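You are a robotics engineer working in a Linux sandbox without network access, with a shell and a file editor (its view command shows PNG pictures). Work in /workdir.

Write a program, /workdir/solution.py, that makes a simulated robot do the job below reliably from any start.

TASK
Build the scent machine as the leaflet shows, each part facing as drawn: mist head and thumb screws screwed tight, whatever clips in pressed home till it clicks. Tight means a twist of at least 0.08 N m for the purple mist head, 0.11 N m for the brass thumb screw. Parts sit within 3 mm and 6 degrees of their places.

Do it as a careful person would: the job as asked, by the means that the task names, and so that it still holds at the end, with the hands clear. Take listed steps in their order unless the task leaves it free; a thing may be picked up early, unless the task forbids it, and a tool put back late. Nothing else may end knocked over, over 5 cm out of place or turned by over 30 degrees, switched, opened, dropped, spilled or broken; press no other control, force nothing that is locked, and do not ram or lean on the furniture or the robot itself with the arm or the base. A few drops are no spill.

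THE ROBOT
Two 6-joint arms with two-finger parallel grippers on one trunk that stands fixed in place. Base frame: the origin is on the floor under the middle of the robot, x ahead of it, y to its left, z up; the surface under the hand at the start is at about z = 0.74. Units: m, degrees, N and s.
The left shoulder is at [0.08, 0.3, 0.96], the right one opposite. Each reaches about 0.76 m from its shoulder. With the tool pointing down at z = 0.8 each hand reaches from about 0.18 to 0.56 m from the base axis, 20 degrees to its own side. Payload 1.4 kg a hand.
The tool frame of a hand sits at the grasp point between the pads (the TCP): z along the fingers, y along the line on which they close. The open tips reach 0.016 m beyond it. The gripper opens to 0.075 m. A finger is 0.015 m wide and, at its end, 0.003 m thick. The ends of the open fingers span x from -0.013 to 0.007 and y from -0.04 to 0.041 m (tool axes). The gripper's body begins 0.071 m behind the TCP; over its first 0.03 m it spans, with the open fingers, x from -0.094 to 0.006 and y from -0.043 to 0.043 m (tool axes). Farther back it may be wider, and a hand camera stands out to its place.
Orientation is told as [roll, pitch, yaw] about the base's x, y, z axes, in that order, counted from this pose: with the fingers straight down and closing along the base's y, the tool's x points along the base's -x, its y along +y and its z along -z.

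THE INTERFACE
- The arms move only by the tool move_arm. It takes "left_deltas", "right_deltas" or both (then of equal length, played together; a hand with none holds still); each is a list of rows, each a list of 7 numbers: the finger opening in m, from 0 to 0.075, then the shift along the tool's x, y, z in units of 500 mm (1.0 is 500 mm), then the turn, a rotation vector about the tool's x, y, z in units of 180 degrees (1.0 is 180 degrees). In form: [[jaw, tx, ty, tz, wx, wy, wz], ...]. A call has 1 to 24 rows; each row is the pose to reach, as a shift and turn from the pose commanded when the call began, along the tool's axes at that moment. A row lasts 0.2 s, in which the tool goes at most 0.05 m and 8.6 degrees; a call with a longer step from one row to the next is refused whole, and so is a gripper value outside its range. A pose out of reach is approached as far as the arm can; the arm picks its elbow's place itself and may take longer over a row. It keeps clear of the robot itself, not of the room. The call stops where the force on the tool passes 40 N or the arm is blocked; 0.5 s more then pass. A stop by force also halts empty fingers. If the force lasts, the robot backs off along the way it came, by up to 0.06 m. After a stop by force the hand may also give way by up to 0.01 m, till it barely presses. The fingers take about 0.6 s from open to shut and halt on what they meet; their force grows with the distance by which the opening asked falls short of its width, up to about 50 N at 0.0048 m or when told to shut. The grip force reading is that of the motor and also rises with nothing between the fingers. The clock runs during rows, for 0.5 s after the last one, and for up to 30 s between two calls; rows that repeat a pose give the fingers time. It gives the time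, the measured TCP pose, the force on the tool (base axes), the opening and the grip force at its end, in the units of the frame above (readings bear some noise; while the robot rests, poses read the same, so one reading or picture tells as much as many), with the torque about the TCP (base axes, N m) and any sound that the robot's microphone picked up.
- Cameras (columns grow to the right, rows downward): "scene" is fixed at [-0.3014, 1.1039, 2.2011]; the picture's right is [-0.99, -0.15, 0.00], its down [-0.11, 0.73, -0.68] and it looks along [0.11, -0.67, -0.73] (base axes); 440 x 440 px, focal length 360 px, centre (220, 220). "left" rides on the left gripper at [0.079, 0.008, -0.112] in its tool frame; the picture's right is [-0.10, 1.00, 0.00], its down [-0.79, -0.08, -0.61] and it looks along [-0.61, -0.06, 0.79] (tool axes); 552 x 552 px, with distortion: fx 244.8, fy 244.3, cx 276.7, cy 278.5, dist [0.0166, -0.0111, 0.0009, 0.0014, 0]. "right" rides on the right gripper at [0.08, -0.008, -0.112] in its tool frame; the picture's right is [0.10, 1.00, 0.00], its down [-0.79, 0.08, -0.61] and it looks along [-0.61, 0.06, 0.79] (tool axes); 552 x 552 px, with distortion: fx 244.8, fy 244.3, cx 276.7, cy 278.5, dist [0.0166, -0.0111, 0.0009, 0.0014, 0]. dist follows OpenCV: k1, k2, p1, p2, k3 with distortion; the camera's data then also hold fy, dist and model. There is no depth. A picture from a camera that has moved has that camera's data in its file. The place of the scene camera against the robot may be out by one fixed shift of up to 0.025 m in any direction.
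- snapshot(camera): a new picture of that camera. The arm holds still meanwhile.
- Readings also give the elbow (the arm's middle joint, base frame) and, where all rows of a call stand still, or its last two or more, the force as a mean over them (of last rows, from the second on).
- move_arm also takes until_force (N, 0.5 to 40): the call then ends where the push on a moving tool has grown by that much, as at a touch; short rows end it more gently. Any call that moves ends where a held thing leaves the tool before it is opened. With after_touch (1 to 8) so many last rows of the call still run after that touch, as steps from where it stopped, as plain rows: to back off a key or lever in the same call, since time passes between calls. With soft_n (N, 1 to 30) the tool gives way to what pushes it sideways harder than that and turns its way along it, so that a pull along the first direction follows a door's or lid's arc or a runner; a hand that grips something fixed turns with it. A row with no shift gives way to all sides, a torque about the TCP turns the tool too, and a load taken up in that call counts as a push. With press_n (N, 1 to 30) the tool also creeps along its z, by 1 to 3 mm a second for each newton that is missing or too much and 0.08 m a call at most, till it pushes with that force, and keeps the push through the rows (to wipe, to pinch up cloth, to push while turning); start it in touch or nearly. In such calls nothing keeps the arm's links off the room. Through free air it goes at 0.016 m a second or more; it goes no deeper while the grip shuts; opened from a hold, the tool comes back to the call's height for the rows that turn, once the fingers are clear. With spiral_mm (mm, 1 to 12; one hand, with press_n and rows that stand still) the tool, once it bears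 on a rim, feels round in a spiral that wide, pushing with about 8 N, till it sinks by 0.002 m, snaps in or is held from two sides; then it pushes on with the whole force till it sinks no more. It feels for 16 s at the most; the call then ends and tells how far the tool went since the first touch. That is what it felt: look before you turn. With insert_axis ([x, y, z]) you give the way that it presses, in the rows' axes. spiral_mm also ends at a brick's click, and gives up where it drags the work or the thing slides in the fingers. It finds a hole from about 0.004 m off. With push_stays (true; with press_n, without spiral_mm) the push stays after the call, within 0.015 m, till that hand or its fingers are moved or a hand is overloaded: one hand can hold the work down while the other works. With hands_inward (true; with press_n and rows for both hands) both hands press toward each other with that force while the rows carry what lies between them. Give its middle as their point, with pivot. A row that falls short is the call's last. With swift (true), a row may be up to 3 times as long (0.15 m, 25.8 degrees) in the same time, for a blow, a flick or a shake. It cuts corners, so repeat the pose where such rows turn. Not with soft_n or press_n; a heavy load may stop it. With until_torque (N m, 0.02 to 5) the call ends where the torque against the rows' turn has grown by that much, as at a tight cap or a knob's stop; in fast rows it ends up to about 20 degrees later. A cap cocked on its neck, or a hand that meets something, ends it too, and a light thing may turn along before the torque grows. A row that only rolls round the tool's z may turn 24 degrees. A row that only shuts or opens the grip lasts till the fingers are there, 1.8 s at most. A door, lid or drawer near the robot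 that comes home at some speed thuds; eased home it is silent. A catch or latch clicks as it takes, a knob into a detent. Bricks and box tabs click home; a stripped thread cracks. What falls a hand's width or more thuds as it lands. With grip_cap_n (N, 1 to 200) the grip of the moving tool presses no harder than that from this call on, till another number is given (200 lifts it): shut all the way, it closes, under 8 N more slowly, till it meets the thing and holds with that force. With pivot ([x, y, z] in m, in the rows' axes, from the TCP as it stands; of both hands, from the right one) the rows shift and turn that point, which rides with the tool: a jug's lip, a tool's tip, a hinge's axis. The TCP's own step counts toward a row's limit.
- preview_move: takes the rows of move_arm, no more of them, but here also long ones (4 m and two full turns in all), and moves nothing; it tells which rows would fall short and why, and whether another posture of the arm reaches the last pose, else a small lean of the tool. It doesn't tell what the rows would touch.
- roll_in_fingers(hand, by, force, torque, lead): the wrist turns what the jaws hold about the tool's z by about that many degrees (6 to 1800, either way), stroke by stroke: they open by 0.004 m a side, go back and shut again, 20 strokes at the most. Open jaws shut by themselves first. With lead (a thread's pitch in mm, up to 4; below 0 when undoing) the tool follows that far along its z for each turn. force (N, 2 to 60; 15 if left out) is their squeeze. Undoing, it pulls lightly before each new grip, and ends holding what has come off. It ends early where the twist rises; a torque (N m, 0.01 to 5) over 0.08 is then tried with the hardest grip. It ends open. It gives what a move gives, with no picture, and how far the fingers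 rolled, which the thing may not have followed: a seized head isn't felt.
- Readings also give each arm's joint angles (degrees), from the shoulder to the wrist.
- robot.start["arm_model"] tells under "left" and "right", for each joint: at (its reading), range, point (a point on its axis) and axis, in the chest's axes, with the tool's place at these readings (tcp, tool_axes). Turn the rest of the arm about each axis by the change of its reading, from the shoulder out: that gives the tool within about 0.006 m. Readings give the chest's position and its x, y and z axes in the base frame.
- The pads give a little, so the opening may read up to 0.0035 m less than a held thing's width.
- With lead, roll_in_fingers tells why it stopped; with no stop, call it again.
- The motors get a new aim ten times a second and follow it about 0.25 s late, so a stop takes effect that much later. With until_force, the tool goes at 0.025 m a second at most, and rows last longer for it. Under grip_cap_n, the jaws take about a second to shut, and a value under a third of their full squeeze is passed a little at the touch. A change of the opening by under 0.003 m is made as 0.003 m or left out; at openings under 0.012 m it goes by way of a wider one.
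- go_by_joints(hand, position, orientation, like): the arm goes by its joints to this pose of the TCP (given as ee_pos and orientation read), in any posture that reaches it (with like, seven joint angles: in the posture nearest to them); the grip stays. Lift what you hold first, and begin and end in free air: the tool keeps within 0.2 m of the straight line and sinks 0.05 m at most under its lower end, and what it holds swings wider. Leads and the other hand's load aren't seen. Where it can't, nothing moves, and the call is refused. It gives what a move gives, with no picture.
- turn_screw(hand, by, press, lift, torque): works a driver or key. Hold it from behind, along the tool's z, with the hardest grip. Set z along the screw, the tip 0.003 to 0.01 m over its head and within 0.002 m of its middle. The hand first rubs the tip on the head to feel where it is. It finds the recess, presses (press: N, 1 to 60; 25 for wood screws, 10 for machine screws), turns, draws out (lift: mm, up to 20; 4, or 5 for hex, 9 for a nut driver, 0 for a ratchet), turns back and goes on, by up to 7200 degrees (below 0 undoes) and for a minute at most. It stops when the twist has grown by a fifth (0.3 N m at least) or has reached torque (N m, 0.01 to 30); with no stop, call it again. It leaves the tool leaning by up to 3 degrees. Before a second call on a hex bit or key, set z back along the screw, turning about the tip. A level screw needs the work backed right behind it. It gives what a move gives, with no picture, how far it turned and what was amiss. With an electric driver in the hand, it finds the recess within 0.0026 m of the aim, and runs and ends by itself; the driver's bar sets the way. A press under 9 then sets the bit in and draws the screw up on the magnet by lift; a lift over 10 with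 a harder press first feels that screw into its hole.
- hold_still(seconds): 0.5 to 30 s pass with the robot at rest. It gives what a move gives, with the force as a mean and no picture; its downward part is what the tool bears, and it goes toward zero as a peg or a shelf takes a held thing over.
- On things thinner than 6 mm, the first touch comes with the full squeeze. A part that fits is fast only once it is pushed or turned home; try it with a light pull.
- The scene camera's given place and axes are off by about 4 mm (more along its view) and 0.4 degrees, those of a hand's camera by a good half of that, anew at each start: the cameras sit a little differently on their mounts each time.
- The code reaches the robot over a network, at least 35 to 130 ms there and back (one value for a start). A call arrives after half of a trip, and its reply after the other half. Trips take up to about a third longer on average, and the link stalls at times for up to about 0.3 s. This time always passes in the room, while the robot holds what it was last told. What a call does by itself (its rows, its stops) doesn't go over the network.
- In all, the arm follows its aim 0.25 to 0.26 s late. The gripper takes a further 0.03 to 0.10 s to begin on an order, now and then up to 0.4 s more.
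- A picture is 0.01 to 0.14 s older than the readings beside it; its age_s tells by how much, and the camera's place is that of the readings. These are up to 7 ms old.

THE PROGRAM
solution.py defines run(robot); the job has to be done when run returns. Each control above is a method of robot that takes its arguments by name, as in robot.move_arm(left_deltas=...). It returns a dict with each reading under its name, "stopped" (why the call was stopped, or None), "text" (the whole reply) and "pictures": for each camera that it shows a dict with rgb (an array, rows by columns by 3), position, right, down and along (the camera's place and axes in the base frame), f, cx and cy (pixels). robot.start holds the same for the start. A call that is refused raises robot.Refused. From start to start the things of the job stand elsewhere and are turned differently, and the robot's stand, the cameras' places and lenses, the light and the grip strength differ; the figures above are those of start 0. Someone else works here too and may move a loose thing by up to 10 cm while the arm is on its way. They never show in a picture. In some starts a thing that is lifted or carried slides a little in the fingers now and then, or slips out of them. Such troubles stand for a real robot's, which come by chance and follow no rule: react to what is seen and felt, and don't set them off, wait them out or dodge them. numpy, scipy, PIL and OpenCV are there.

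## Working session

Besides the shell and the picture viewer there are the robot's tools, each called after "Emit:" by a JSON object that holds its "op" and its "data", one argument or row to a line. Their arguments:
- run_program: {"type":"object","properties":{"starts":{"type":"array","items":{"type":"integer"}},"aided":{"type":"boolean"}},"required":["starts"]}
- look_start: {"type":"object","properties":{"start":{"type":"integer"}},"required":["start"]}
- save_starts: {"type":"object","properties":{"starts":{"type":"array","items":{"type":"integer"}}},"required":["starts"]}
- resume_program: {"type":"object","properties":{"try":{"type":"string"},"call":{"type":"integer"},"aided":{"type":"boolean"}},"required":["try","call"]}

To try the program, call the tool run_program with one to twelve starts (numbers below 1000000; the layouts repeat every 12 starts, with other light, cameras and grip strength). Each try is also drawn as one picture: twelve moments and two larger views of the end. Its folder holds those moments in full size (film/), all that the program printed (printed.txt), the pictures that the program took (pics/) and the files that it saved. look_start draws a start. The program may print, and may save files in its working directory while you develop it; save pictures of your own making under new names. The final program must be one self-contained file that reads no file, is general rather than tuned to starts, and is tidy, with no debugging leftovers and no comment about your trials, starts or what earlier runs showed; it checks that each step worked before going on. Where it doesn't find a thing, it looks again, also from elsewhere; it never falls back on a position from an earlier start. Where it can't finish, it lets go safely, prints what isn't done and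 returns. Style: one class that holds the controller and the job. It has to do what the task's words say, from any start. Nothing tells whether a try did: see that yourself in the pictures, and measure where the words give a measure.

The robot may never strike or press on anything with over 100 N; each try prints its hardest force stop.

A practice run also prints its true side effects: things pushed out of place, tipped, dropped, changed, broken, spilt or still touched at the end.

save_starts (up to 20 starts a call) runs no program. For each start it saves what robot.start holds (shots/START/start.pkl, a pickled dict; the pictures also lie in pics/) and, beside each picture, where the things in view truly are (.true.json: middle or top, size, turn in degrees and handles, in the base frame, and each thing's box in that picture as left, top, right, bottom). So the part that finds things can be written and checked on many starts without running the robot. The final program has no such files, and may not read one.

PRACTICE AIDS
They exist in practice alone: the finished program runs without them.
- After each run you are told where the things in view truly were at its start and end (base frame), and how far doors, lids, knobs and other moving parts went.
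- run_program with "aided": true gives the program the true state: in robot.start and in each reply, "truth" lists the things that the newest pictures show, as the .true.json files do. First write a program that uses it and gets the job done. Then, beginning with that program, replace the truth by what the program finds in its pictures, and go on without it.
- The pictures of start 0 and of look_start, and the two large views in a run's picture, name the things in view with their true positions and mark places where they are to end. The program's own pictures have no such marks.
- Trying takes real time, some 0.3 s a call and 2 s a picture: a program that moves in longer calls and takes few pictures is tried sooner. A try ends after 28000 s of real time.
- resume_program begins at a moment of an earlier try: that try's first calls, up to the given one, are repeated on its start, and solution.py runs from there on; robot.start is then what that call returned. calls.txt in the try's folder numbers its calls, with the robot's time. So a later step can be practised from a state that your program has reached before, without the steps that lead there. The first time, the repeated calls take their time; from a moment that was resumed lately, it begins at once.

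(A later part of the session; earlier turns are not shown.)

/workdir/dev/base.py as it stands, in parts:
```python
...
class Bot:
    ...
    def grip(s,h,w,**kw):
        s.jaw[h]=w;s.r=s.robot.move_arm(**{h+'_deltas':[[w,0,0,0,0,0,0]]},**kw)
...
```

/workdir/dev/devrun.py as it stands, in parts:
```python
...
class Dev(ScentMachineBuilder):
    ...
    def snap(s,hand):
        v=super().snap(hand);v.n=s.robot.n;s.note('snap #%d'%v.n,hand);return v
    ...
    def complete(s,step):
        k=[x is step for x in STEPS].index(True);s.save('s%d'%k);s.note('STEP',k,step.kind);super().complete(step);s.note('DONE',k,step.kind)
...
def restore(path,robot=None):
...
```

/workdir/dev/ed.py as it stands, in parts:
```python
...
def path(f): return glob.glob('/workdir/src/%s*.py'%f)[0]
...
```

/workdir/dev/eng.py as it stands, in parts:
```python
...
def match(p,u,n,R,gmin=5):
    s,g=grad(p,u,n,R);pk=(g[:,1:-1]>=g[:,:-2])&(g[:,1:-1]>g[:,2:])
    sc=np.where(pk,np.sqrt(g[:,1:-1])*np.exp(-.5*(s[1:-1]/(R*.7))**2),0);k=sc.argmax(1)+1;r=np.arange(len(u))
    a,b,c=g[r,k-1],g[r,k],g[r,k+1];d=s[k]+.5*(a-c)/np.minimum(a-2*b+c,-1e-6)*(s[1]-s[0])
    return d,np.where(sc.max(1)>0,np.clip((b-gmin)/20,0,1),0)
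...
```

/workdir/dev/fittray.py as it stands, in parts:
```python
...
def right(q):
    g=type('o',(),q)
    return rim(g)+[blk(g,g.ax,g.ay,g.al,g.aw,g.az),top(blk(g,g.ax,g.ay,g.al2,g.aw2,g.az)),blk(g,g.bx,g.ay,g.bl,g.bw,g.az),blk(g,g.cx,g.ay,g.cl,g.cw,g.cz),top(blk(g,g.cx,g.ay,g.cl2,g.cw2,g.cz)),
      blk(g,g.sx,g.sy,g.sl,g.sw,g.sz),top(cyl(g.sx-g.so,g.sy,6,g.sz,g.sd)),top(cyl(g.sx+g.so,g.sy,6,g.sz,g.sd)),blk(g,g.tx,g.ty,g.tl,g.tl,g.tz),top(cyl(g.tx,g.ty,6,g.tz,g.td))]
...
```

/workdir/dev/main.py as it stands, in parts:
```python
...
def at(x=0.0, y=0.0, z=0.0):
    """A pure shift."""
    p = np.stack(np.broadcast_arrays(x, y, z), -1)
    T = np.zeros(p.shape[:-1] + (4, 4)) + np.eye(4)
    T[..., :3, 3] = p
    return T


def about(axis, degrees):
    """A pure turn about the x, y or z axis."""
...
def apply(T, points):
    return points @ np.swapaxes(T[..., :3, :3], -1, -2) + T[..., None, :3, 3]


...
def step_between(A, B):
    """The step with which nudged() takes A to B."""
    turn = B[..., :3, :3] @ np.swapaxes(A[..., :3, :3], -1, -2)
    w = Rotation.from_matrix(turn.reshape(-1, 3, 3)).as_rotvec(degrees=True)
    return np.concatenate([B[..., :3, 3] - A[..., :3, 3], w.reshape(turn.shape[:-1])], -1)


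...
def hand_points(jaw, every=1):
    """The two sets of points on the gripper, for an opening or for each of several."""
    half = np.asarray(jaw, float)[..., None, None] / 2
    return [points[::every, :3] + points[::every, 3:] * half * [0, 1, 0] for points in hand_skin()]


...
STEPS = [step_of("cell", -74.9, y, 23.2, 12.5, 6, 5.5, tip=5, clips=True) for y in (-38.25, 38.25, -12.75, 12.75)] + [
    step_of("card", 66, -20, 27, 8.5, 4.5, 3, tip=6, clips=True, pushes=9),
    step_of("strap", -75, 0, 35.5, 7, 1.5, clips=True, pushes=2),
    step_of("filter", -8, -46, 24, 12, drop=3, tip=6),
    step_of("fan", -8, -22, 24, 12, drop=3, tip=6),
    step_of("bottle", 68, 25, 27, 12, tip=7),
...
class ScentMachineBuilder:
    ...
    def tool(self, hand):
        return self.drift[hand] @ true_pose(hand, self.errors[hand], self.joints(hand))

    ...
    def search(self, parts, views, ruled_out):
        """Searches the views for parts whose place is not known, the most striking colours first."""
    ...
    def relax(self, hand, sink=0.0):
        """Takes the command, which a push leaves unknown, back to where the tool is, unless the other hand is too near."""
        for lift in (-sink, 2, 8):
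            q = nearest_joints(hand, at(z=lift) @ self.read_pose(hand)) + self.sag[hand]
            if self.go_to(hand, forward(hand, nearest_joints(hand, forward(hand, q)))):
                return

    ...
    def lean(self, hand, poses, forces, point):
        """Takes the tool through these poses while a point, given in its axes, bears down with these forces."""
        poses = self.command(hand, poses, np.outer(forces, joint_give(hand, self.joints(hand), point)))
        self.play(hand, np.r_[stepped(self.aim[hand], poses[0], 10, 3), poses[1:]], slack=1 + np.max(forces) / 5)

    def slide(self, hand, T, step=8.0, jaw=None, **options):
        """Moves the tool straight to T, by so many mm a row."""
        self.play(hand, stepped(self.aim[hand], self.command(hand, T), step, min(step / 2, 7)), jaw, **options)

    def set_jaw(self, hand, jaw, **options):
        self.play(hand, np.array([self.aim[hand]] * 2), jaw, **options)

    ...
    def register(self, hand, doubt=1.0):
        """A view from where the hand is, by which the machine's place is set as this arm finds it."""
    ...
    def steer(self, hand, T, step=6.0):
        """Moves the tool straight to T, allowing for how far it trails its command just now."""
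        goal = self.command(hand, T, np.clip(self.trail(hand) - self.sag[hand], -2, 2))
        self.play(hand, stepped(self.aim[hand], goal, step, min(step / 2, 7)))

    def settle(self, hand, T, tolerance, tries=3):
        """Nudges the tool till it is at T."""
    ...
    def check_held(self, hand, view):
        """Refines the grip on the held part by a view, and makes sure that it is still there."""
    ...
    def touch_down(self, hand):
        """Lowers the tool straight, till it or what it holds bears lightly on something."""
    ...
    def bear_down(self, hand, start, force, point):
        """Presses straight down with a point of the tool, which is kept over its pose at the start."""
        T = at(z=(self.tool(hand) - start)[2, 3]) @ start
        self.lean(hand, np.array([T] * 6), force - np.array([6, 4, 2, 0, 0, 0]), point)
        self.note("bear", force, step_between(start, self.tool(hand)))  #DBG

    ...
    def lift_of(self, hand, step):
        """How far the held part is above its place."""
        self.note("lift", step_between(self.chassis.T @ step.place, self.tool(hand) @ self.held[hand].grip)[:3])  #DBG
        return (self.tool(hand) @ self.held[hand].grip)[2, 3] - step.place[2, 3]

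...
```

```bash
cd /workdir; grep -n -E "STEP 1[3-6]" runs/053_start95/log.txt | head; python3 dev/lg.py 053_start95 1142 1500 'settled|anchor|vote|spot|rose|  held|by machine|register|HELD|bear|turned|before|examine|anew' | cut -c1-130 | head -120; grep -n "def true" -A14 dev/devrun.py
```

```text
2109:  STEP 13 cover
2200:  STEP 14 screw
3163:  STEP 15 screw
3454:  STEP 16 wheel
1142 is_in cover 1.02 0.85 [ 0.8 1.03 1.01 -0.39 -0.31 0. ]
1142 TRUE(ch) cover [ 1. 0. 51.] yaw -1 tilt 0.0
1142 DONE 13 cover
1142 CHECKPOINT s14 call 1142 clock 1863 real 1433 cpu 190
1142 STEP 14 screw
1147 plan screw 2.6 right [] 20.0 [-4.8 0. 12.3] tilts 30.0 30.0 z 86.0 [8.4, 23.5, 2.7, 20.0]
#1153 t1885 r {n2, grip_cap_n: 45} F[2.5, 2.0, -0.8] w18.5 g46
1170 TRUE(ch) screw [-36. 47. 98.] yaw -53 tilt 2.0
1174 lift [-6.5 -3.5 10.9]
1174 lift [-6.9 -4.2 11.3]
1180 TRUE(ch) screw [-36. 47. 95.] yaw -53 tilt 2.0
1183 lift [ 1.1 1.6 11.2]
#1184 t1937 r {n6, press_n: 7, spiral_mm: 6} F[-0.7, 1.5, 8.5] w18.5 g45 the right went: [0.001, 0.0002, -0.0002]
1184 lift [ 3.8 0.4 10.5]
1186 lift [ 3.4 3.1 13.1 ]
1200 TRUE(ch) screw [-36. 47. 99.] yaw -53 tilt 2.0
1205 lift [-5.9 0.1 10.0]
1205 lift [-6.4 -0.8 10.6]
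1212 TRUE(ch) screw [-36. 48. 94.] yaw -53 tilt 2.0
1215 lift [ 0.9 0.0 11.9]
#1216 t1983 r {n6, press_n: 7, spiral_mm: 6} F[0.1, 2.3, 9.4] w18.5 g45 the right went: [0.0011, 0.0003, -0.0002]
1216 lift [ 3.3 -1.1 11.6 ]
1218 lift [ 2.8 1.2 14.3]
1230 TRUE(ch) screw [-38. 48. 95.] yaw -53 tilt 2.0
1234 lift [-5.9 -3.2 12.5]
1234 lift [-6.0 -3.4 12.6]
1241 TRUE(ch) screw [-37. 50. 95.] yaw -53 tilt 2.0
1244 lift [ 2.5 3.1 11.2]
#1245 t2026 r {n6, press_n: 7, spiral_mm: 6} F[0.9, 1.8, 9.8] w18.5 g45 the right went: [0.0011, 0.0003, -0.0002]
1245 lift [ 5.7 0.5 10.2]
1247 lift [ 5.4 3.5 13.4]
1262 TRUE(ch) screw [-36. 50. 99.] yaw -53 tilt 3.0
1265 lift [-5.4 -3.4 12.1]
1265 lift [-5.6 -3.7 12.3]
1269 TRUE(ch) screw [-37. 49. 96.] yaw -52 tilt 3.0
1273 lift [ 2.8 1.4 10.3]
#1274 t2069 r {n6, press_n: 7, spiral_mm: 6} F[0.6, 1.7, 8.9] w18.5 g44 the right went: [0.0013, 0.0006, -0.0004]
1274 lift [5.6 0.0 9.7]
1276 lift [ 5.3 2.5 12.5]
1291 TRUE(ch) screw [-36. 47. 94.] yaw -51 tilt 3.0
1294 lift [-7.0 -3.0 12.8]
1294 lift [-7.0 -3.0 12.9]
1301 TRUE(ch) screw [-37. 47. 92.] yaw -51 tilt 3.0
1304 lift [ 0.0 1.3 11.4]
#1305 t2113 r {n6, press_n: 7, spiral_mm: 6} F[-0.3, 2.0, 8.3] w18.5 g45 the right went: [0.0011, 0.0005, -0.0002]
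1305 lift [ 2.7 0.2 10.5]
1307 lift [ 2.4 3.2 13.8]
1309 TROUBLE the screw does not go in
1313 put down 3.0 [ 406. -404. 12.]
1327 plan screw 2.7 right [] 20.0 [-4.8 0. 12.3] tilts 29.6 30.0 z 86.0 [inf, inf, 2.7, 20.1]
#1334 t2158 r {n2, grip_cap_n: 45} F[-0.8, 0.3, 0.5] w18.2 g45
1349 TRUE(ch) screw [-35. 48. 99.] yaw 34 tilt 2.0
1354 lift [-5.2 -3.6 8.4]
1354 lift [-6.3 -5.1 9.4]
1361 TRUE(ch) screw [-35. 50. 92.] yaw 34 tilt 2.0
1364 lift [ 0.6 0.2 12.1]
#1365 t2210 r {n6, press_n: 7, spiral_mm: 6} F[0.4, 1.2, 8.5] w18.2 g45 the right went: [0.001, -0.0001, -0.0001]
1365 lift [ 3.3 -1.4 11.3]
1367 lift [ 1.6 1.3 14.1]
1379 TRUE(ch) screw [-34. 47. 97.] yaw 34 tilt 2.0
1382 lift [-5.6 -5.2 10.7]
1382 lift [-6.2 -6.0 11.2]
1389 TRUE(ch) screw [-34. 48. 90.] yaw 34 tilt 2.0
1392 lift [-0.1 -0.7 8.7]
#1393 t2252 r {n6, press_n: 7, spiral_mm: 6} F[1.9, 3.4, 7.4] w18.2 g45 the right went: [0.0007, 0.0002, -0.0002]
1393 lift [ 1.7 -1.6 8.8]
1395 lift [ 1.2 0.1 11.2 ]
1410 TRUE(ch) screw [-36. 50. 100.] yaw 34 tilt 1.0
1414 lift [-4.5 -4.8 9.7]
1414 lift [-5.3 -5.9 10.5 ]
1418 TRUE(ch) screw [-37. 51. 95.] yaw 34 tilt 2.0
1422 lift [ 3.3 1.2 11.1]
#1423 t2296 r {n6, press_n: 7, spiral_mm: 6} F[4.0, 3.7, 9.6] w18.2 g45 the right went: [0.0011, 0.0002, -0.0001]
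1423 lift [ 5.6 0.4 10.6]
1425 lift [ 3.9 3.1 12.8]
1435 TRUE(ch) screw [-35. 48. 96.] yaw 34 tilt 2.0
1438 lift [-4.2 -3.5 11.9]
1438 lift [-4.5 -3.9 12.1]
1442 TRUE(ch) screw [-35. 48. 94.] yaw 34 tilt 2.0
1446 lift [ 0.0 -1.1 9.2]
#1447 t2335 r {n6, press_n: 7, spiral_mm: 6} F[-0.4, 2.1, 9.5] w18.2 g45 the right went: [0.0006, 0.0001, -0.0002]
1447 lift [ 2.5 -2.8 8.8]
1449 lift [ 1.9 -0.8 11.2]
1458 TRUE(ch) screw [-37. 48. 95.] yaw 34 tilt 2.0
1461 lift [-4.6 -2.2 12.0]
1461 lift [-4.8 -2.5 12.2]
1466 TRUE(ch) screw [-38. 48. 94.] yaw 34 tilt 2.0
1469 lift [ 1.4 2.1 11.6]
#1470 t2372 r {n6, press_n: 7, spiral_mm: 6} F[1.0, 2.0, 8.7] w18.2 g44 the right went: [0.001, 0.0002, -0.0001]
1470 lift [ 3.6 0.7 11.3]
1472 lift [ 3.1 3.5 14.2]
1474 TROUBLE the screw does not go in
1478 put down 3.0 [ 466. -404. 12.]
1491 plan screw 2.7 right [] 20.0 [-4.8 0. 12.3] tilts 29.9 30.0 z 86.0 [inf, inf, 2.7, 20.3]
#1498 t2414 r {n2, grip_cap_n: 45} F[-0.4, -0.3, 0.9] w18.5 g44
31:    def true(s,*kinds):
32-        from truth import short
33-        L=[(short(t['name']),np.array(t['centre'])*1e3-[0,0,740],t['yaw'],t['tilt']) for t in s.robot.truth or []]
34-        C=[at(p[0],p[1],0)@about('z',y) for n,p,y,t in L if n=='chassis']
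35-        for n,p,y,t in L:
36-            if n in kinds and (n!='cell' or p[2]>24 or len(kinds)>1):
37-                if C and n!='chassis' and norm(p[:2]-C[0][:2,3])<135:s.note('TRUE(ch)',n,apply(inv(C[0]),p[None])[0],'yaw %.0f tilt %.1f'%((y-step_between(np.eye(4),C[0])[5]+180)%360-180,t))
38-                elif n=='chassis' or not C:s.note('TRUE',n,p,'yaw %.0f tilt %.1f'%(y,t))
39-    def save(s,tag):
40-        d={k:v for k,v in vars(s).items() if k not in('robot','last_room','views') or k=='views' and tag=='stock'};d['reading']={k:v for k,v in s.reading.items() if k!='pictures'}
41-        A=[*s.large.values(),*s.parts];d['truth']=getattr(s.robot,'seen',None)
42-        for t in A:t.shape=None
43-        open('ck_%s.pkl'%tag,'wb').write(zlib.compress(pickle.dumps((s.robot.n,d)),1))
44-        for t in A:t.shape=SHAPES[t.kind]
45-        s.note('CHECKPOINT',tag,'call',s.robot.n,'clock %.0f real %.0f cpu %.0f'%(s.reading['clock'],time.time()-s.robot.t0,time.process_time()))
```

```bash
cd /workdir; cat > solution.py <<'EOF'
import sys;sys.path.insert(0,'/workdir/dev')
from devrun import *
class X(Dev):
    def tr(self,hand,step):
        self.snap(hand);T=[t for t in self.robot.truth if 'screw' in t['name'] or 'chassis' in t['name']]
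        C=[at(t['centre'][0]*1e3,t['centre'][1]*1e3,0)@about('z',t['yaw']) for t in T if 'chassis' in t['name']]
        if C:self.C=C[0]
        H=apply(self.C,step.place[:3,3][None])[0]
        P=min([np.r_[np.array(t['centre'])*1e3-[0,0,740]-H,t['tilt']] for t in T if 'screw' in t['name']],key=lambda p:norm(p[:2]))
        B=(self.tool(hand)@self.held[hand].grip-self.chassis.T@step.place)[:3,3]
        return '(%.0f %.0f %.0f t%.0f|%.0f %.0f %.0f)'%(*P,*B)
    def feel_in(self,hand,part,step):
        def over(lift): return at(z=lift) @ self.chassis.T @ step.place @ about('z',yaw) @ inv(part.grip)
        yaw=step_between(np.eye(4),inv(self.chassis.T)@self.tool(hand)@part.grip)[5]
        for k in range(8):
            tilt,force=[(0,2),(10,2),(0,1),(10,3.5)][k%4];a=self.rng.random()*2*np.pi;aside=2.0*np.array([np.cos(a),np.sin(a)])
            tipp=at(*apply(over(step.rim)@part.grip,np.array([[0,0,-12.]]))[0])
            ax=self.tool(hand)[:3,1]
            def R(t):
                M=np.eye(4);M[:3,:3]=Rotation.from_rotvec(np.radians(t)*ax).as_matrix();return tipp@M@inv(tipp)
            c=at(*aside)@R(tilt)@over(step.rim)
            self.steer(hand,at(z=4)@c,3);self.settle(hand, at(z=4)@c, 0.6, 5)
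            out=[self.tr(hand,step)]
            self.touch_down(hand);out.append(self.tr(hand,step));t0=self.reading['clock']
            n=9;point=(part.grip@at(z=-12))[:3,3]
            for kk in np.arange(1,23*n+1).reshape(-1,23):
                radius,angle=4+12*kk/(23*n),np.radians(kk*19.5)
                z=(self.tool(hand)-c)[2,3]
                self.lean(hand,at(radius*np.cos(angle),radius*np.sin(angle),z)@c,force,point)
                out.append(self.tr(hand,step))
                if self.lift_of(hand,step)<6:break
            print('tilt',tilt,'F',force,' '.join(out))
            self.relax(hand);self.slide(hand,at(z=step.rim+16-self.lift_of(hand,step))@self.tool(hand),5.0)
            self.check_held(hand,self.register(hand,4));self.steer(hand,over(step.rim+10));self.check_held(hand,self.register(hand,1))
        raise KeyboardInterrupt
def run(robot):
    s=os.getcwd().split('start')[-1].split('_')[0]
    b=restore('/workdir/runs/053_start%s/ck_s14.pkl'%s,robot);b.__class__=X
    try:b.complete(STEPS[14])
    except KeyboardInterrupt:pass
EOF
```

```text
(no output)
```

Emit:
{"op": "resume_program", "data": {
  "try": "053_start95",
  "call": 1142,
  "aided": true
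}}

```text
start 95: the program ran to its end; ended at 2397 s after 299 calls; force stops 0; side effects: sm screw is still touched; picture: runs/055_start95/film.png
truly, at the start (base frame, m): scent machine chassis middle [0.587, 0.073, 0.784], turned -116.0 degrees; black fan middle [0.572, -0.387, 0.746], turned 6.0 degrees; yellow air filter middle [0.453, -0.225, 0.768], turned -90.0 degrees; air pump middle [0.597, -0.138, 0.771], turned -80.0 degrees; square oil bottle middle [0.657, -0.304, 0.769], turned 72.0 degrees; white suction tube middle [0.415, -0.221, 0.773], turned 169.0 degrees; white cover middle [0.622, 0.385, 0.794], turned -90.0 degrees; blue cell middle [0.521, 0.528, 0.747], turned 10.0 degrees; blue cell middle [0.452, 0.288, 0.753], turned -99.0 degrees; blue cell middle [0.565, 0.235, 0.747], turned 177.0 degrees; blue cell middle [0.419, 0.553, 0.747], turned -140.0 degrees; red cell strap middle [0.517, 0.33, 0.751], turned 0.0 degrees; green circuit card middle [0.551, -0.119, 0.75], turned -41.0 degrees; orange air bridge middle [0.509, -0.166, 0.753], turned -104.0 degrees; purple mist head middle [0.479, -0.303, 0.761], turned 25.0 degrees; brass thumb screw middle [0.462, -0.371, 0.752], turned 155.0 degrees
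truly, at the end (base frame, m): scent machine chassis middle [0.434, 0.033, 0.784], turned -90.0 degrees; white cover middle [0.433, 0.033, 0.791], turned -90.0 degrees; purple mist head middle [0.458, -0.035, 0.804], turned -96.0 degrees; brass thumb screw middle [0.462, -0.371, 0.752], turned 155.0 degrees; brass thumb screw middle [0.477, 0.066, 0.841], turned -166.0 degrees; silver nozzle middle [0.47, 0.385, 0.755], turned 96.0 degrees; black timer wheel middle [0.396, 0.456, 0.747], turned -63.0 degrees; machine fittings board middle [0.553, -0.226, 0.763], turned -90.0 degrees; machine parts board middle [0.557, 0.377, 0.745], turned -89.0 degrees; scent machine leaflet middle [0.878, 0.104, 0.873], turned -106.0 degrees
tilt 0 F 2 (-1 2 16 t2|2 1 17) (0 1 11 t2|2 1 10) (0 1 11 t3|1 2 11) (0 0 11 t2|1 1 11) (-1 -2 11 t2|2 -4 11) (2 0 11 t3|4 -2 10) (2 1 11 t3|3 3 11) (-1 0 11 t3|-0 2 12) (-3 -7 12 t2|-0 -8 11) (8 -1 12 t3|11 -2 11) (11 11 12 t3|12 12 12)
tilt 10 F 2 (-1 0 18 t12|1 3 17) (0 0 11 t12|1 4 9) (0 0 11 t12|0 5 9) (-1 0 11 t12|-1 4 9) (-1 -1 11 t11|1 1 8) (0 0 11 t12|3 2 8) (0 0 11 t12|0 5 9) (-1 0 11 t11|-2 5 10) (-3 -7 12 t11|-2 -6 9) (2 -7 12 t13|4 -5 9) (0 0 11 t13|1 6 10)
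tilt 0 F 1 (1 -1 17 t3|1 1 16) (1 0 11 t2|3 0 9) (2 0 11 t3|2 2 10) (1 0 11 t2|1 3 10) (-2 -3 12 t2|-1 -3 11) (7 -3 12 t3|8 -1 10) (9 6 12 t3|8 9 11) (-5 2 12 t2|-5 5 11) (-5 -14 12 t2|-4 -14 11) (13 -6 12 t3|14 -4 10) (11 10 12 t3|11 14 11)
tilt 10 F 3.5 (-1 0 18 t12|1 4 17) (-1 0 11 t12|0 3 9) (0 0 11 t13|1 5 9) (-1 0 11 t12|-0 3 9) (-1 0 11 t11|1 0 8) (0 0 11 t12|3 1 8) (-1 0 11 t13|0 5 7) (-1 0 11 t11|-1 4 9) (-1 -1 11 t10|0 -1 8) (0 0 11 t12|3 1 8) (0 0 11 t13|0 5 8)
tilt 0 F 2 (-4 -1 18 t2|-2 0 17) (-2 0 14 t2|-1 3 12) (-3 -3 12 t3|-3 0 10) (-2 -2 11 t2|-2 1 9) (-2 -2 11 t2|-0 -2 9) (1 -3 12 t2|3 -2 9) (1 -1 11 t3|1 3 9) (-2 0 11 t3|-3 3 10) (-9 -11 12 t2|-8 -11 10) (6 -6 12 t2|7 -5 9) (6 7 12 t3|6 11 10)
tilt 10 F 2 (-1 -4 16 t13|0 -0 15) (-1 -3 12 t12|1 -0 11) (-1 -3 12 t13|1 1 10) (-1 -4 12 t12|-1 -0 11) (-2 -6 12 t12|-0 -5 10) (-1 -6 12 t13|2 -5 10) (0 -6 12 t13|2 -1 11) (-1 0 11 t12|-0 2 11) (-4 -11 12 t12|-2 -11 11) (2 -10 12 t13|6 -9 10) (-1 2 11 t13|1 7 10)
tilt 0 F 1 (-1 1 20 t2|0 2 17) (-1 1 11 t2|0 1 7) (0 1 11 t3|-1 4 8) (1 1 11 t2|-0 3 8) (-2 -2 11 t1|-1 -3 8) (1 -1 11 t2|2 -1 7) (1 1 11 t3|1 4 8) (-5 4 12 t2|-5 7 10) (-6 -11 12 t2|-5 -10 9) (12 -4 12 t2|12 -3 8) (11 12 12 t2|10 14 9)
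tilt 10 F 3.5 (-2 -1 20 t12|2 2 21) (0 1 11 t11|2 3 9) (0 1 11 t12|0 5 9) (-1 0 11 t11|-1 4 9) (-1 0 11 t11|0 0 8) (-1 0 11 t12|2 2 8) (-1 0 11 t13|0 5 9) (-1 0 11 t11|-2 4 9) (-1 -1 11 t10|-0 -1 9) (-1 0 11 t12|3 1 9) (-1 0 11 t13|0 5 9)
```

```bash
cd /workdir; cat > /tmp/sc.py <<'EOF'
import sys,glob,re
for r in sys.argv[1:]:
  for d in sorted(glob.glob('/workdir/runs/%s_*'%r)):
    L=open(d+'/log.txt').read();cov=re.findall(r'TRUE\(ch\) cover (\[.*?\]) yaw (\S+)',L)
    for k in (14,15):
        m=re.search(r'STEP %d screw(.*?)(DONE|$)'%k,L,re.S)
        if not m:continue
        s=m.group(1);tl=re.findall(r'tilts \S+ (\S+)',s);out=[];n=0
        for l in s.split('\n'):
            t=re.match(r'  TRUE\(ch\) screw \[(.*?)\] yaw \S+ tilt (\S+)',l)
            if t:
                v=[float(x) for x in t.group(1).split()];h=(-34,48) if k==14 else (96,-48)
                if abs(v[0]-h[0])<9 and v[2]>86:
                    n+=1
                    if n%2==0:out.append('| %d,%d t%s'%(v[0]-h[0],v[1]-h[1],t.group(2)[:-2]))
            if 'spiral_mm' in l:out.append('S' if 'sank' in l else 's')
            if 'in line' in l:out.append('IN')
        print(d[-11:],k,re.sub(r'[ .]+',' ',cov[-1][0]),cov[-1][1],tl[0][:2],' '.join(out)[:170])
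EOF
python3 /tmp/sc.py 051 053
```

```text
051_start77 14 [-0 0 51 ] 0 40 | 0,-1 t4 IN
051_start77 15 [-0 0 51 ] 0 30 | 2,-1 t2 s | 0,-1 t2 s | 0,0 t1 s | 0,1 t2 s | -2,-1 t1 s | 0,-1 t1 IN
051_start79 14 [ 0 0 51 ] 0 20 | 0,0 t2 s | 0,-1 t1 s IN
051_start79 15 [ 0 0 51 ] 0 40 | 2,0 t4 s IN
051_start82 14 [ 0 0 51 ] 0 30 | 1,0 t0 IN
051_start82 15 [ 0 0 51 ] 0 0. | -1,-2 t1 s IN
051_start83 14 [ 0 0 51 ] 0 30 | 0,-2 t3 s | -2,-1 t2 s IN
051_start83 15 [ 0 0 51 ] 0 0. | 0,-1 t0 s IN
051_start84 14 [ 0 0 51 ] 0 40 | 1,0 t3 s IN
051_start84 15 [ 0 0 51 ] 0 0. | 0,2 t7 s IN
051_start85 14 [ 0 0 51 ] 0 40 | -2,-2 t6 s IN
051_start85 15 [ 0 0 51 ] 0 0. | 0,0 t1 s IN
051_start86 14 [ 1 -0 02 51 ] 0 17 | 1,0 t1 IN
051_start86 15 [ 1 -0 02 51 ] 0 0. | 0,-2 t1 s IN
053_start87 14 [ 0 0 51 ] 0 0. | 0,0 t2 IN
053_start87 15 [ 0 0 51 ] 0 0. | 0,0 t1 s | 0,0 t0 s | 1,0 t0 s | 1,0 t0 s | 0,3 t1 s | 0,1 t1 s | 0,0 t1 IN
053_start88 14 [ 0 0 51 ] 0 90 | 0,-1 t1 IN
053_start88 15 [ 0 0 51 ] 0 90 | 0,-1 t1 IN
053_start89 14 [-0 0 51 ] 0 40 | -1,3 t1 s | -1,1 t3 s | -1,6 t1 s | -2,2 t5 s | 1,-4 t31 s IN | 1,0 t90 | 0,-2 t1 IN
053_start89 15 [-0 0 51 ] 0 30 | 1,-1 t3 s | 2,0 t3 s IN
053_start90 14 [ 0 0 51 ] 0 50 | 0,-1 t3 s IN
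053_start90 15 [ 0 0 51 ] 0 0. | -1,0 t1 IN
053_start91 14 [ 0 0 51 ] 1 20 | -2,0 t3 s IN | 0,-1 t2 s IN | 0,1 t3 s IN
053_start91 15 [ 0 0 51 ] 1 50 | 0,0 t4 s IN
053_start92 14 [ 1 0 02 51 ] 0 40 | 1,0 t3 s IN
053_start92 15 [ 1 0 02 51 ] 0 20 | 1,2 t1 s | 1,-3 t6 S IN
053_start94 14 [ 0 -1 51 ] 0 20 | 1,-3 t2 IN
053_start94 15 [ 0 -1 51 ] 0 0. | -1,-1 t1 IN
053_start95 14 [ 1 0 51 ] -1 30 | -2,-1 t2 s | -2,0 t2 s | -3,2 t2 s | -3,1 t3 s | -3,-1 t3 s | -1,2 t2 s | 0,0 t2 s | -3,3 t2 s | -1,0 t2 s | -4,0 t2 s | -1,0 t2 s IN
053_start95 15 [ 1 0 51 ] -1 0. | -1,0 t0 s IN
```

```bash
cd /workdir; ls runs/055_start95/pics | grep png | sed -n 8,50p | tr '\n' ' '; cat > /tmp/z.py <<'EOF'
import glob,cv2,numpy as np
F=sorted(glob.glob('/workdir/runs/055_start95/pics/*right.png'))[6:42]
ims=[]
for f in F:
    im=cv2.imread(f)[222:282,250:310];im=cv2.resize(im,None,fx=3.5,fy=3.5,interpolation=cv2.INTER_CUBIC);cv2.putText(im,f.split('/')[-1][:4],(2,14),0,.45,(0,0,255));ims.append(im)
cv2.imwrite('/workdir/pics/m.png',np.vstack([np.hstack(ims[i:i+6]) for i in range(0,36,6)]))
EOF
python3 /tmp/z.py
```

```text
1228_right.png 1231_right.png 1247_right.png 1251_right.png 1253_right.png 1255_right.png 1257_right.png 1259_right.png 1261_right.png 1263_right.png 1265_right.png 1268_right.png 1270_right.png 1273_right.png 1275_right.png 1282_right.png 1286_right.png 1288_right.png 1290_right.png 1292_right.png 1294_right.png 1296_right.png 1298_right.png 1300_right.png 1302_right.png 1304_right.png 1307_right.png 1309_right.png 1315_right.png 1319_right.png 1321_right.png 1323_right.png 1325_right.png 1327_right.png 1330_right.png 1332_right.png 1334_right.png 1336_right.png 1338_right.png 1341_right.png 1343_right.png 1349_right.png 1353_right.png 
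```

View /workdir/pics/m.png

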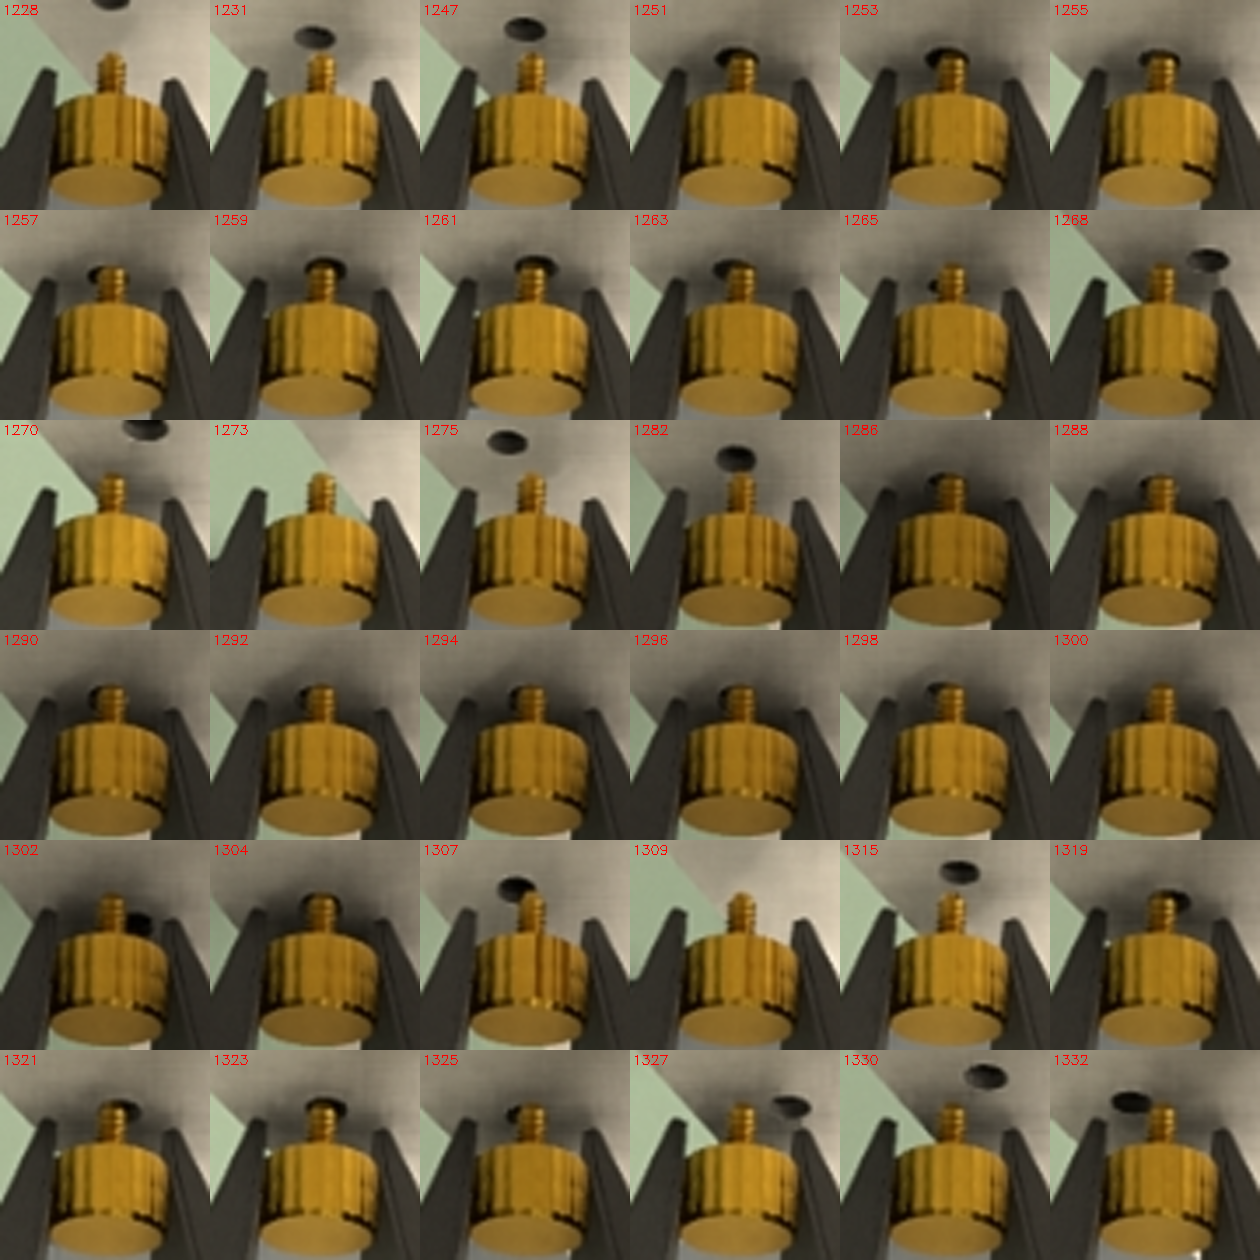

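```bash
cd /workdir; python3 - <<'EOF'
s=open('solution.py').read()
a=s.index("        for k in range(8):");b=s.index("        raise KeyboardInterrupt")
s=s[:a]+'''        point=(part.grip@at(z=-12))[:3,3]
        print('grip',step_between(np.eye(4),inv(part.grip)).round(1),'tips',apply(inv(part.grip),hand_points(20)[0])[:,2].min())
        for k in range(4):
            c=at(1,1.5)@over(step.rim)
            self.steer(hand,at(z=4)@c,3);self.settle(hand, at(z=4)@c, 0.6, 5)
            out=[self.tr(hand,step)]
            self.touch_down(hand);out.append(self.tr(hand,step))
            if k==0:
                for f in (7,13,19,25):
                    self.bear_down(hand,self.tool(hand),f,point);out.append('F%d'%f+self.tr(hand,step))
            if k==1:
                for f in (8,14):
                  for kk in np.arange(1,47).reshape(-1,23):
                    angle=np.radians(kk*19.5);z=(self.tool(hand)-c)[2,3]
                    self.lean(hand,at(8*np.cos(angle),8*np.sin(angle),z)@c,f,point);out.append('W%d'%f+self.tr(hand,step))
            if k==2:
                ax=at(*apply(self.tool(hand),point[None])[0]);T=self.tool(hand)
                for a in (20,-20,0):
                    self.lean(hand,ax@about('z',np.linspace(0,a,10))@inv(ax)@T,6,point);out.append('T%d'%a+self.tr(hand,step))
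            if k==3:
                self.relax(hand,1.5);out.append(self.tr(hand,step))
                for j in (22,26,34):
                    self.set_jaw(hand,j);out.append('J%d'%j+self.tr(hand,step))
            print(' '.join(out))
            if k==3:break
            self.relax(hand);self.slide(hand,at(z=step.rim+16-self.lift_of(hand,step))@self.tool(hand),5.0)
            self.check_held(hand,self.register(hand,4));self.steer(hand,over(step.rim+10));self.check_held(hand,self.register(hand,1))
'''+s[b:]
open('solution.py','w').write(s)
EOF
grep -n "def hand_points" -A22 src/*.py | cut -d- -f3-
```

```text
src/e_plan.py:74:def hand_points(jaw, every=1):
    """The two sets of points on the gripper, for an opening or for each of several."""
    half = np.asarray(jaw, float)[..., None, None] / 2
    return [points[::every, :3] + points[::every, 3:] * half * [0, 1, 0] for points in hand_skin()]


def crowding(room, T, jaw, give=0.0):
    """A price for how tightly the gripper is hemmed in at each pose; infinite where it collides.

    give: by how much the fingertips may be aimed into what lies under them, as the arm is soft.
    """
    price, jaw = np.full(len(T), np.inf), np.broadcast_to(jaw, len(T))
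    if len(T) > BATCH:
        return np.concatenate([crowding(room, T[k:k + BATCH], jaw[k:k + BATCH], give) for k in range(0, len(T), BATCH)])
    left = np.flatnonzero(gap_over(room[1], apply(T, hand_points(jaw, 9)[0])) > -give)
    near, far = (apply(T[left], points) for points in hand_points(jaw[left]))
    for fine, coarse, gap, cost in ((1, 5, 0.5 - give, 3), (1, 5, 0.5, 1.5), (3, 8, 0.5, 0.5), (6, 12, 0.5, 0)):
        free = (gap_over(room[fine], near) >= gap) & (gap_over(room[coarse], far) >= coarse / 2)
        left, near, far = left[free], near[free], far[free]
        price[left] = cost
    return price
```

Emit:
{"op": "resume_program", "data": {
  "try": "053_start95",
  "call": 1142,
  "aided": true
}}

```text
start 95: the program ran to its end; ended at 2152 s after 240 calls; force stops 0; side effects: none; picture: runs/056_start95/film.png
truly, at the start (base frame, m): scent machine chassis middle [0.587, 0.073, 0.784], turned -116.0 degrees; black fan middle [0.572, -0.387, 0.746], turned 6.0 degrees; yellow air filter middle [0.453, -0.225, 0.768], turned -90.0 degrees; air pump middle [0.597, -0.138, 0.771], turned -80.0 degrees; square oil bottle middle [0.657, -0.304, 0.769], turned 72.0 degrees; white suction tube middle [0.415, -0.221, 0.773], turned 169.0 degrees; white cover middle [0.622, 0.385, 0.794], turned -90.0 degrees; blue cell middle [0.521, 0.528, 0.747], turned 10.0 degrees; blue cell middle [0.452, 0.288, 0.753], turned -99.0 degrees; blue cell middle [0.565, 0.235, 0.747], turned 177.0 degrees; blue cell middle [0.419, 0.553, 0.747], turned -140.0 degrees; red cell strap middle [0.517, 0.33, 0.751], turned 0.0 degrees; green circuit card middle [0.551, -0.119, 0.75], turned -41.0 degrees; orange air bridge middle [0.509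, -0.166, 0.753], turned -104.0 degrees; purple mist head middle [0.479, -0.303, 0.761], turned 25.0 degrees; brass thumb screw middle [0.462, -0.371, 0.752], turned 155.0 degrees
truly, at the end (base frame, m): scent machine chassis middle [0.434, 0.033, 0.784], turned -90.0 degrees; white cover middle [0.434, 0.033, 0.791], turned -90.0 degrees; green circuit card middle [0.409, -0.033, 0.767], turned -91.0 degrees; purple mist head middle [0.459, -0.036, 0.804], turned -96.0 degrees; brass thumb screw middle [0.475, -0.403, 0.752], turned 73.0 degrees; brass thumb screw middle [0.482, 0.066, 0.823], turned 14.0 degrees; silver nozzle middle [0.47, 0.385, 0.755], turned 96.0 degrees; black timer wheel middle [0.396, 0.456, 0.747], turned -63.0 degrees; machine fittings board middle [0.553, -0.226, 0.763], turned -90.0 degrees; machine parts board middle [0.557, 0.377, 0.745], turned -89.0 degrees; scent machine leaflet middle [0.878, 0.104, 0.873], turned -106.0 degrees
grip [ -5.6   0.   10.7  -0.1 148.1  -0.4] tips -6.135946985489623
grip [ -4.5  -0.   11.1   0.1 151.    0. ] tips -5.829719379331056
grip [  5.2  -0.   11.8 173.7  -0.1 -46.7] tips -5.12514149363915
(1 1 14 t2|1 1 16) (1 1 11 t2|0 1 12) F7(0 -1 7 t3|-2 -0 7) F13(0 -1 7 t3|-3 -0 4) F19(0 -1 7 t3|-5 -1 2) F25(0 -1 6 t3|-6 -2 -2)
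(2 0 17 t2|1 2 17) (1 0 7 t2|2 0 6) W8(1 0 7 t3|-2 2 4) W8(0 0 7 t1|-3 2 4) W14(0 0 7 t3|-4 3 2) W14(0 0 7 t1|-4 2 3)
(3 0 15 t2|1 2 16) (3 0 12 t2|2 1 13) T20(4 1 12 t1|1 3 11) T-20(4 -2 12 t2|1 1 11) T0(4 -2 12 t2|2 -0 12)
(3 1 17 t2|1 2 18) (2 1 11 t2|1 2 11) (2 1 11 t2|1 1 12) J22(0 -1 4 t0|1 1 12) J26(0 -1 4 t0|1 1 11) J34(0 -1 4 t0|1 1 11)
```

```bash
cd /workdir; python3 dev/lg.py 056_start95 1142 1300 'settled|anchor|vote|spot|rose|  held|by machine|register|turned|before|examine|anew' | cut -c1-150 | head -70; ls runs/056_start95/pics | grep png | tr '\n' ' '
```

```text
1147 plan screw 2.7 right [] 20.0 [-4.8 0. 12.3] tilts 30.2 30.0 z 86.0 [inf, inf, 2.7, 20.0]
1147 raised [ True True True]
#1153 t1885 r {n2, grip_cap_n: 45} F[-0.9, -0.4, -0.3] w18.5 g45
1155 HELD screw 1.1 [-1.1 0.2 -1.0 -0.6 0.2 0.3]
1158 HELD screw 1.2 [-1.3 0.1 -0.7 -0.1 1.1 0.0]
1160 HELD screw 1.3 [-1.1 0.0 -0.9 -0.2 1.4 0.1]
1164 HELD screw 1.3 [-1.0 0.0 -1.1 -0.3 1.6 0.1]
1168 TRUE(ch) screw [-35. 47. 96.] yaw -63 tilt 3.0
1171 lift [-5.1 -2.4 12.2]
1171 lift [-5.2 -2.7 12.4]
1176 TRUE(ch) screw [-35. 46. 95.] yaw -63 tilt 3.0
1187 bear 7 [-0.2 -0.5 -1.5 -0.1 0.1 0.0]
1189 bear 13 [-1.2 -1.4 -2.1 -0.1 0.1 0.1 ]
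1191 bear 19 [-0.9 -0.6 -2.5 -0.2 0.2 0.0]
#1193 t1928 r {n6} F[-1.2, 0.0, 0.3] w18.5 g44 stops so far: 1 | row 6 (right hand): the arm was blocked
1193 behind (0.0, 0.0) [ 39.9 48.7 70.3 26.4 80.4 -13.7] [0. 0. 0. 0. 0. 0.]
1193 TROUBLE the right hand did not get through its move (row 6 (right hand): the arm was blocked; the commanded pose is now the measured one)
#1194 t1929 go_by_joints l {} F[0.0, 0.0, -0.2] w74.5 g0 stops so far: 1
#1195 t1930 go_by_joints r {} F[-3.2, -2.9, -1.7] w18.5 g45 stops so far: 1
#1196 t1931 r {n2} F[-1.4, -0.7, 0.1] w18.5 g44 stops so far: 1
#1197 t1933 r {n7} F[-2.8, -2.7, -1.9] w18.5 g45 stops so far: 1
1197 put down 3.0 [ 402. -404. 12.]
#1198 t1938 r {n24} F[3.8, 1.6, 0.4] w18.5 g45 stops so far: 1
#1199 t1940 r {n7} F[0.9, 0.5, 0.7] w18.5 g45 stops so far: 1
#1200 t1941 r {n2} F[3.6, 0.9, -1.0] w18.5 g45 stops so far: 1
#1201 t1942 r {n2} F[-1.6, 0.0, 0.2] w18.5 g45 stops so far: 1
#1202 t1943 r {n2} F[0.8, 0.2, 1.4] w18.5 g45 stops so far: 1
#1203 t1944 r {n2} F[-3.5, 1.0, 7.5] w18.5 g45 stops so far: 1
#1204 t1945 r {n2} F[-3.1, 1.6, 11.5] w18.5 g45 stops so far: 1
#1205 t1946 go_by_joints r {} F[-1.5, -0.3, 2.4] w18.5 g45 stops so far: 1
#1206 t1947 r {n2} F[0.0, -0.1, 0.2] w29.7 g0 stops so far: 1
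#1207 t1949 r {n5} F[2.7, 0.3, -1.9] w29.7 g0 stops so far: 1
#1208 t1951 r {n8} F[-0.6, -0.4, -0.9] w74.9 g0 stops so far: 1
#1210 t1954 r {n13} F[0.8, -0.5, -0.2] w74.9 g0 stops so far: 1
1211 plan screw 3.0 right [] 20.0 [-4.8 0. 12.3] tilts 29.9 30.0 z 86.0 [inf, inf, 3.0, 20.2]
1211 raised [ True True True]
#1212 t1959 r {n13} F[0.1, -0.5, -0.1] w36.0 g0 stops so far: 1
#1214 t1960 r {n2} F[-0.8, 0.9, 0.7] w36.0 g0 stops so far: 1
#1215 t1962 r {n3} F[2.1, -1.1, 0.4] w36.0 g0 stops so far: 1
#1216 t1963 r {n2} F[-3.4, 0.6, 0.4] w36.0 g0 stops so far: 1
#1217 t1964 r {n1} F[3.8, -2.2, -2.1] w36.0 g0 stops so far: 1
#1218 t1964 r {n1} F[0.9, -0.3, -1.6] w36.0 g0 stops so far: 1
#1219 t1965 r {n1} F[3.9, 0.4, -1.2] w36.0 g0 stops so far: 1
#1220 t1967 r {n2, grip_cap_n: 45} F[0.1, 0.4, 0.2] w18.5 g45 stops so far: 1
#1221 t1968 r {n5} F[3.8, -0.8, -3.4] w18.5 g45 stops so far: 1
1222 HELD screw 1.0 [ 0.2 0.0 -0.6 -0.0 -0.3 -0.0]
#1223 t1974 r {n24} F[-2.0, -0.6, -0.8] w18.5 g45 stops so far: 1
1224 HELD screw 1.2 [-0.2 0.0 -0.1 -0.0 -0.8 -0.0]
#1225 t1976 r {n4} F[-5.1, -3.2, -1.7] w18.5 g45 stops so far: 1
1226 HELD screw 1.3 [-0.2 0.0 -0.1 0.0 -1.0 -0.1]
#1227 t1977 r {n3} F[-1.0, -1.8, -0.5] w18.5 g45 stops so far: 1
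#1228 t1978 r {n1} F[0.3, 1.0, 0.0] w18.5 g44 stops so far: 1
#1229 t1979 r {n1} F[-2.1, -1.5, -1.2] w18.5 g45 stops so far: 1
#1230 t1980 r {n2} F[1.8, -0.2, -0.2] w18.5 g44 stops so far: 1
1231 HELD screw 1.3 [-0.3 0.0 -0.1 0.0 -1.1 -0.0]
#1232 t1981 r {n1} F[-1.1, -0.9, -1.3] w18.5 g45 stops so far: 1
#1233 t1982 r {n1} F[2.1, 1.1, -0.4] w18.5 g45 stops so far: 1
1233 TRUE(ch) screw [-33. 47. 96.] yaw -150 tilt 2.0
#1234 t1983 r {n2} F[2.8, 2.3, -0.4] w18.5 g45 stops so far: 1
#1235 t1984 r {n2} F[1.4, 1.0, -0.2] w18.5 g45 stops so far: 1
#1236 t1985 r {n2} F[0.7, 0.2, 2.7] w18.5 g45 stops so far: 1
1236 lift [-6.6 -5.4 11.6]
1236 lift [-6.9 -5.9 11.9]
#1237 t1985 go_by_joints r {} F[-0.2, -0.8, 0.8] w18.5 g45 stops so far: 1
#1238 t1987 r {n3} F[3.5, 2.9, -0.8] w18.5 g45 stops so far: 1
#1239 t1988 r {n4} F[-0.5, -1.8, 0.3] w18.5 g45 stops so far: 1
#1240 t1989 r {n2} F[-0.7, -0.5, -0.2] w18.5 g45 stops so far: 1
1240 TRUE(ch) screw [-34. 46. 96.] yaw -150 tilt 2.0
#1241 t1990 r {n1} F[-1.3, -1.0, -0.9] w18.5 g46 stops so far: 1
#1242 t1991 r {n1} F[-1.9, -1.4, 0.1] w18.5 g45 stops so far: 1
1204_left.png 1207_right.png 1209_right.png 1211_right.png 1217_right.png 1220_right.png 1222_right.png 1226_right.png 1245_right.png 1248_right.png 1250_right.png 1252_right.png 1254_right.png 1271_right.png 1273_right.png 1275_right.png 1285_right.png 1287_right.png 1289_right.png 1294_right.png 1306_right.png 1309_right.png 1311_right.png 1313_right.png 1315_right.png 1332_right.png 1334_right.png 1337_right.png 1343_right.png 1346_right.png 1348_right.png 1354_right.png 1371_right.png 1374_right.png 1376_right.png 1378_right.png 1380_right.png 1382_right.png 1385_right.png 1387_right.png 1390_right.png 1395_right.png 1398_right.png 1400_right.png 1403_right.png 1405_right.png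 1408_right.png 1410_right.png 1413_right.png 1416_right.png 1418_right.png 1420_right.png 1422_right.png 1425_right.png 1427_right.png 1434_right.png 1438_right.png 1440_right.png 1442_right.png 1444_right.png 1446_right.png 
```

```bash
cd /workdir; cat > /tmp/z.py <<'EOF'
import glob,cv2,numpy as np
F=['/workdir/runs/056_start95/pics/%d_right.png'%k for k in (1245,1248,1250,1252,1254,1306,1309,1311,1313,1315,1371,1374,1376,1378,1380)]
ims=[]
for f in F:
    im=cv2.imread(f)[215:290,243:318];im=cv2.resize(im,None,fx=3.4,fy=3.4,interpolation=cv2.INTER_CUBIC);cv2.putText(im,f.split('/')[-1][:4],(2,14),0,.45,(0,0,255));ims.append(im)
cv2.imwrite('/workdir/pics/m.png',np.vstack([np.hstack(ims[i:i+5]) for i in range(0,15,5)]))
EOF
python3 /tmp/z.py; grep -n "def hand_skin" -A24 src/e_plan.py
```

```text
64:def hand_skin():
65-    """Points on the shut gripper, near its tips and farther back; a fourth number tells which finger each is on."""
66-    tips, shanks = finger_pieces(0, 3), finger_pieces(0)
67-    near = skin(tips, 3.5)
68-    far = skin([piece for piece in shanks if piece.corners[..., 2].max() < -8], 9)
69-    body = skin(HAND_BODY, 16)
70-    return (np.c_[near, np.where(near[:, 1] < 0, -1, 1)],
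71-            np.r_[np.c_[far, np.sign(far[:, 1])], np.c_[body, np.zeros(len(body))]])
72-
73-
74-def hand_points(jaw, every=1):
75-    """The two sets of points on the gripper, for an opening or for each of several."""
76-    half = np.asarray(jaw, float)[..., None, None] / 2
77-    return [points[::every, :3] + points[::every, 3:] * half * [0, 1, 0] for points in hand_skin()]
78-
79-
80-def crowding(room, T, jaw, give=0.0):
81-    """A price for how tightly the gripper is hemmed in at each pose; infinite where it collides.
82-
83-    give: by how much the fingertips may be aimed into what lies under them, as the arm is soft.
84-    """
85-    price, jaw = np.full(len(T), np.inf), np.broadcast_to(jaw, len(T))
86-    if len(T) > BATCH:
87-        return np.concatenate([crowding(room, T[k:k + BATCH], jaw[k:k + BATCH], give) for k in range(0, len(T), BATCH)])
88-    left = np.flatnonzero(gap_over(room[1], apply(T, hand_points(jaw, 9)[0])) > -give)
```

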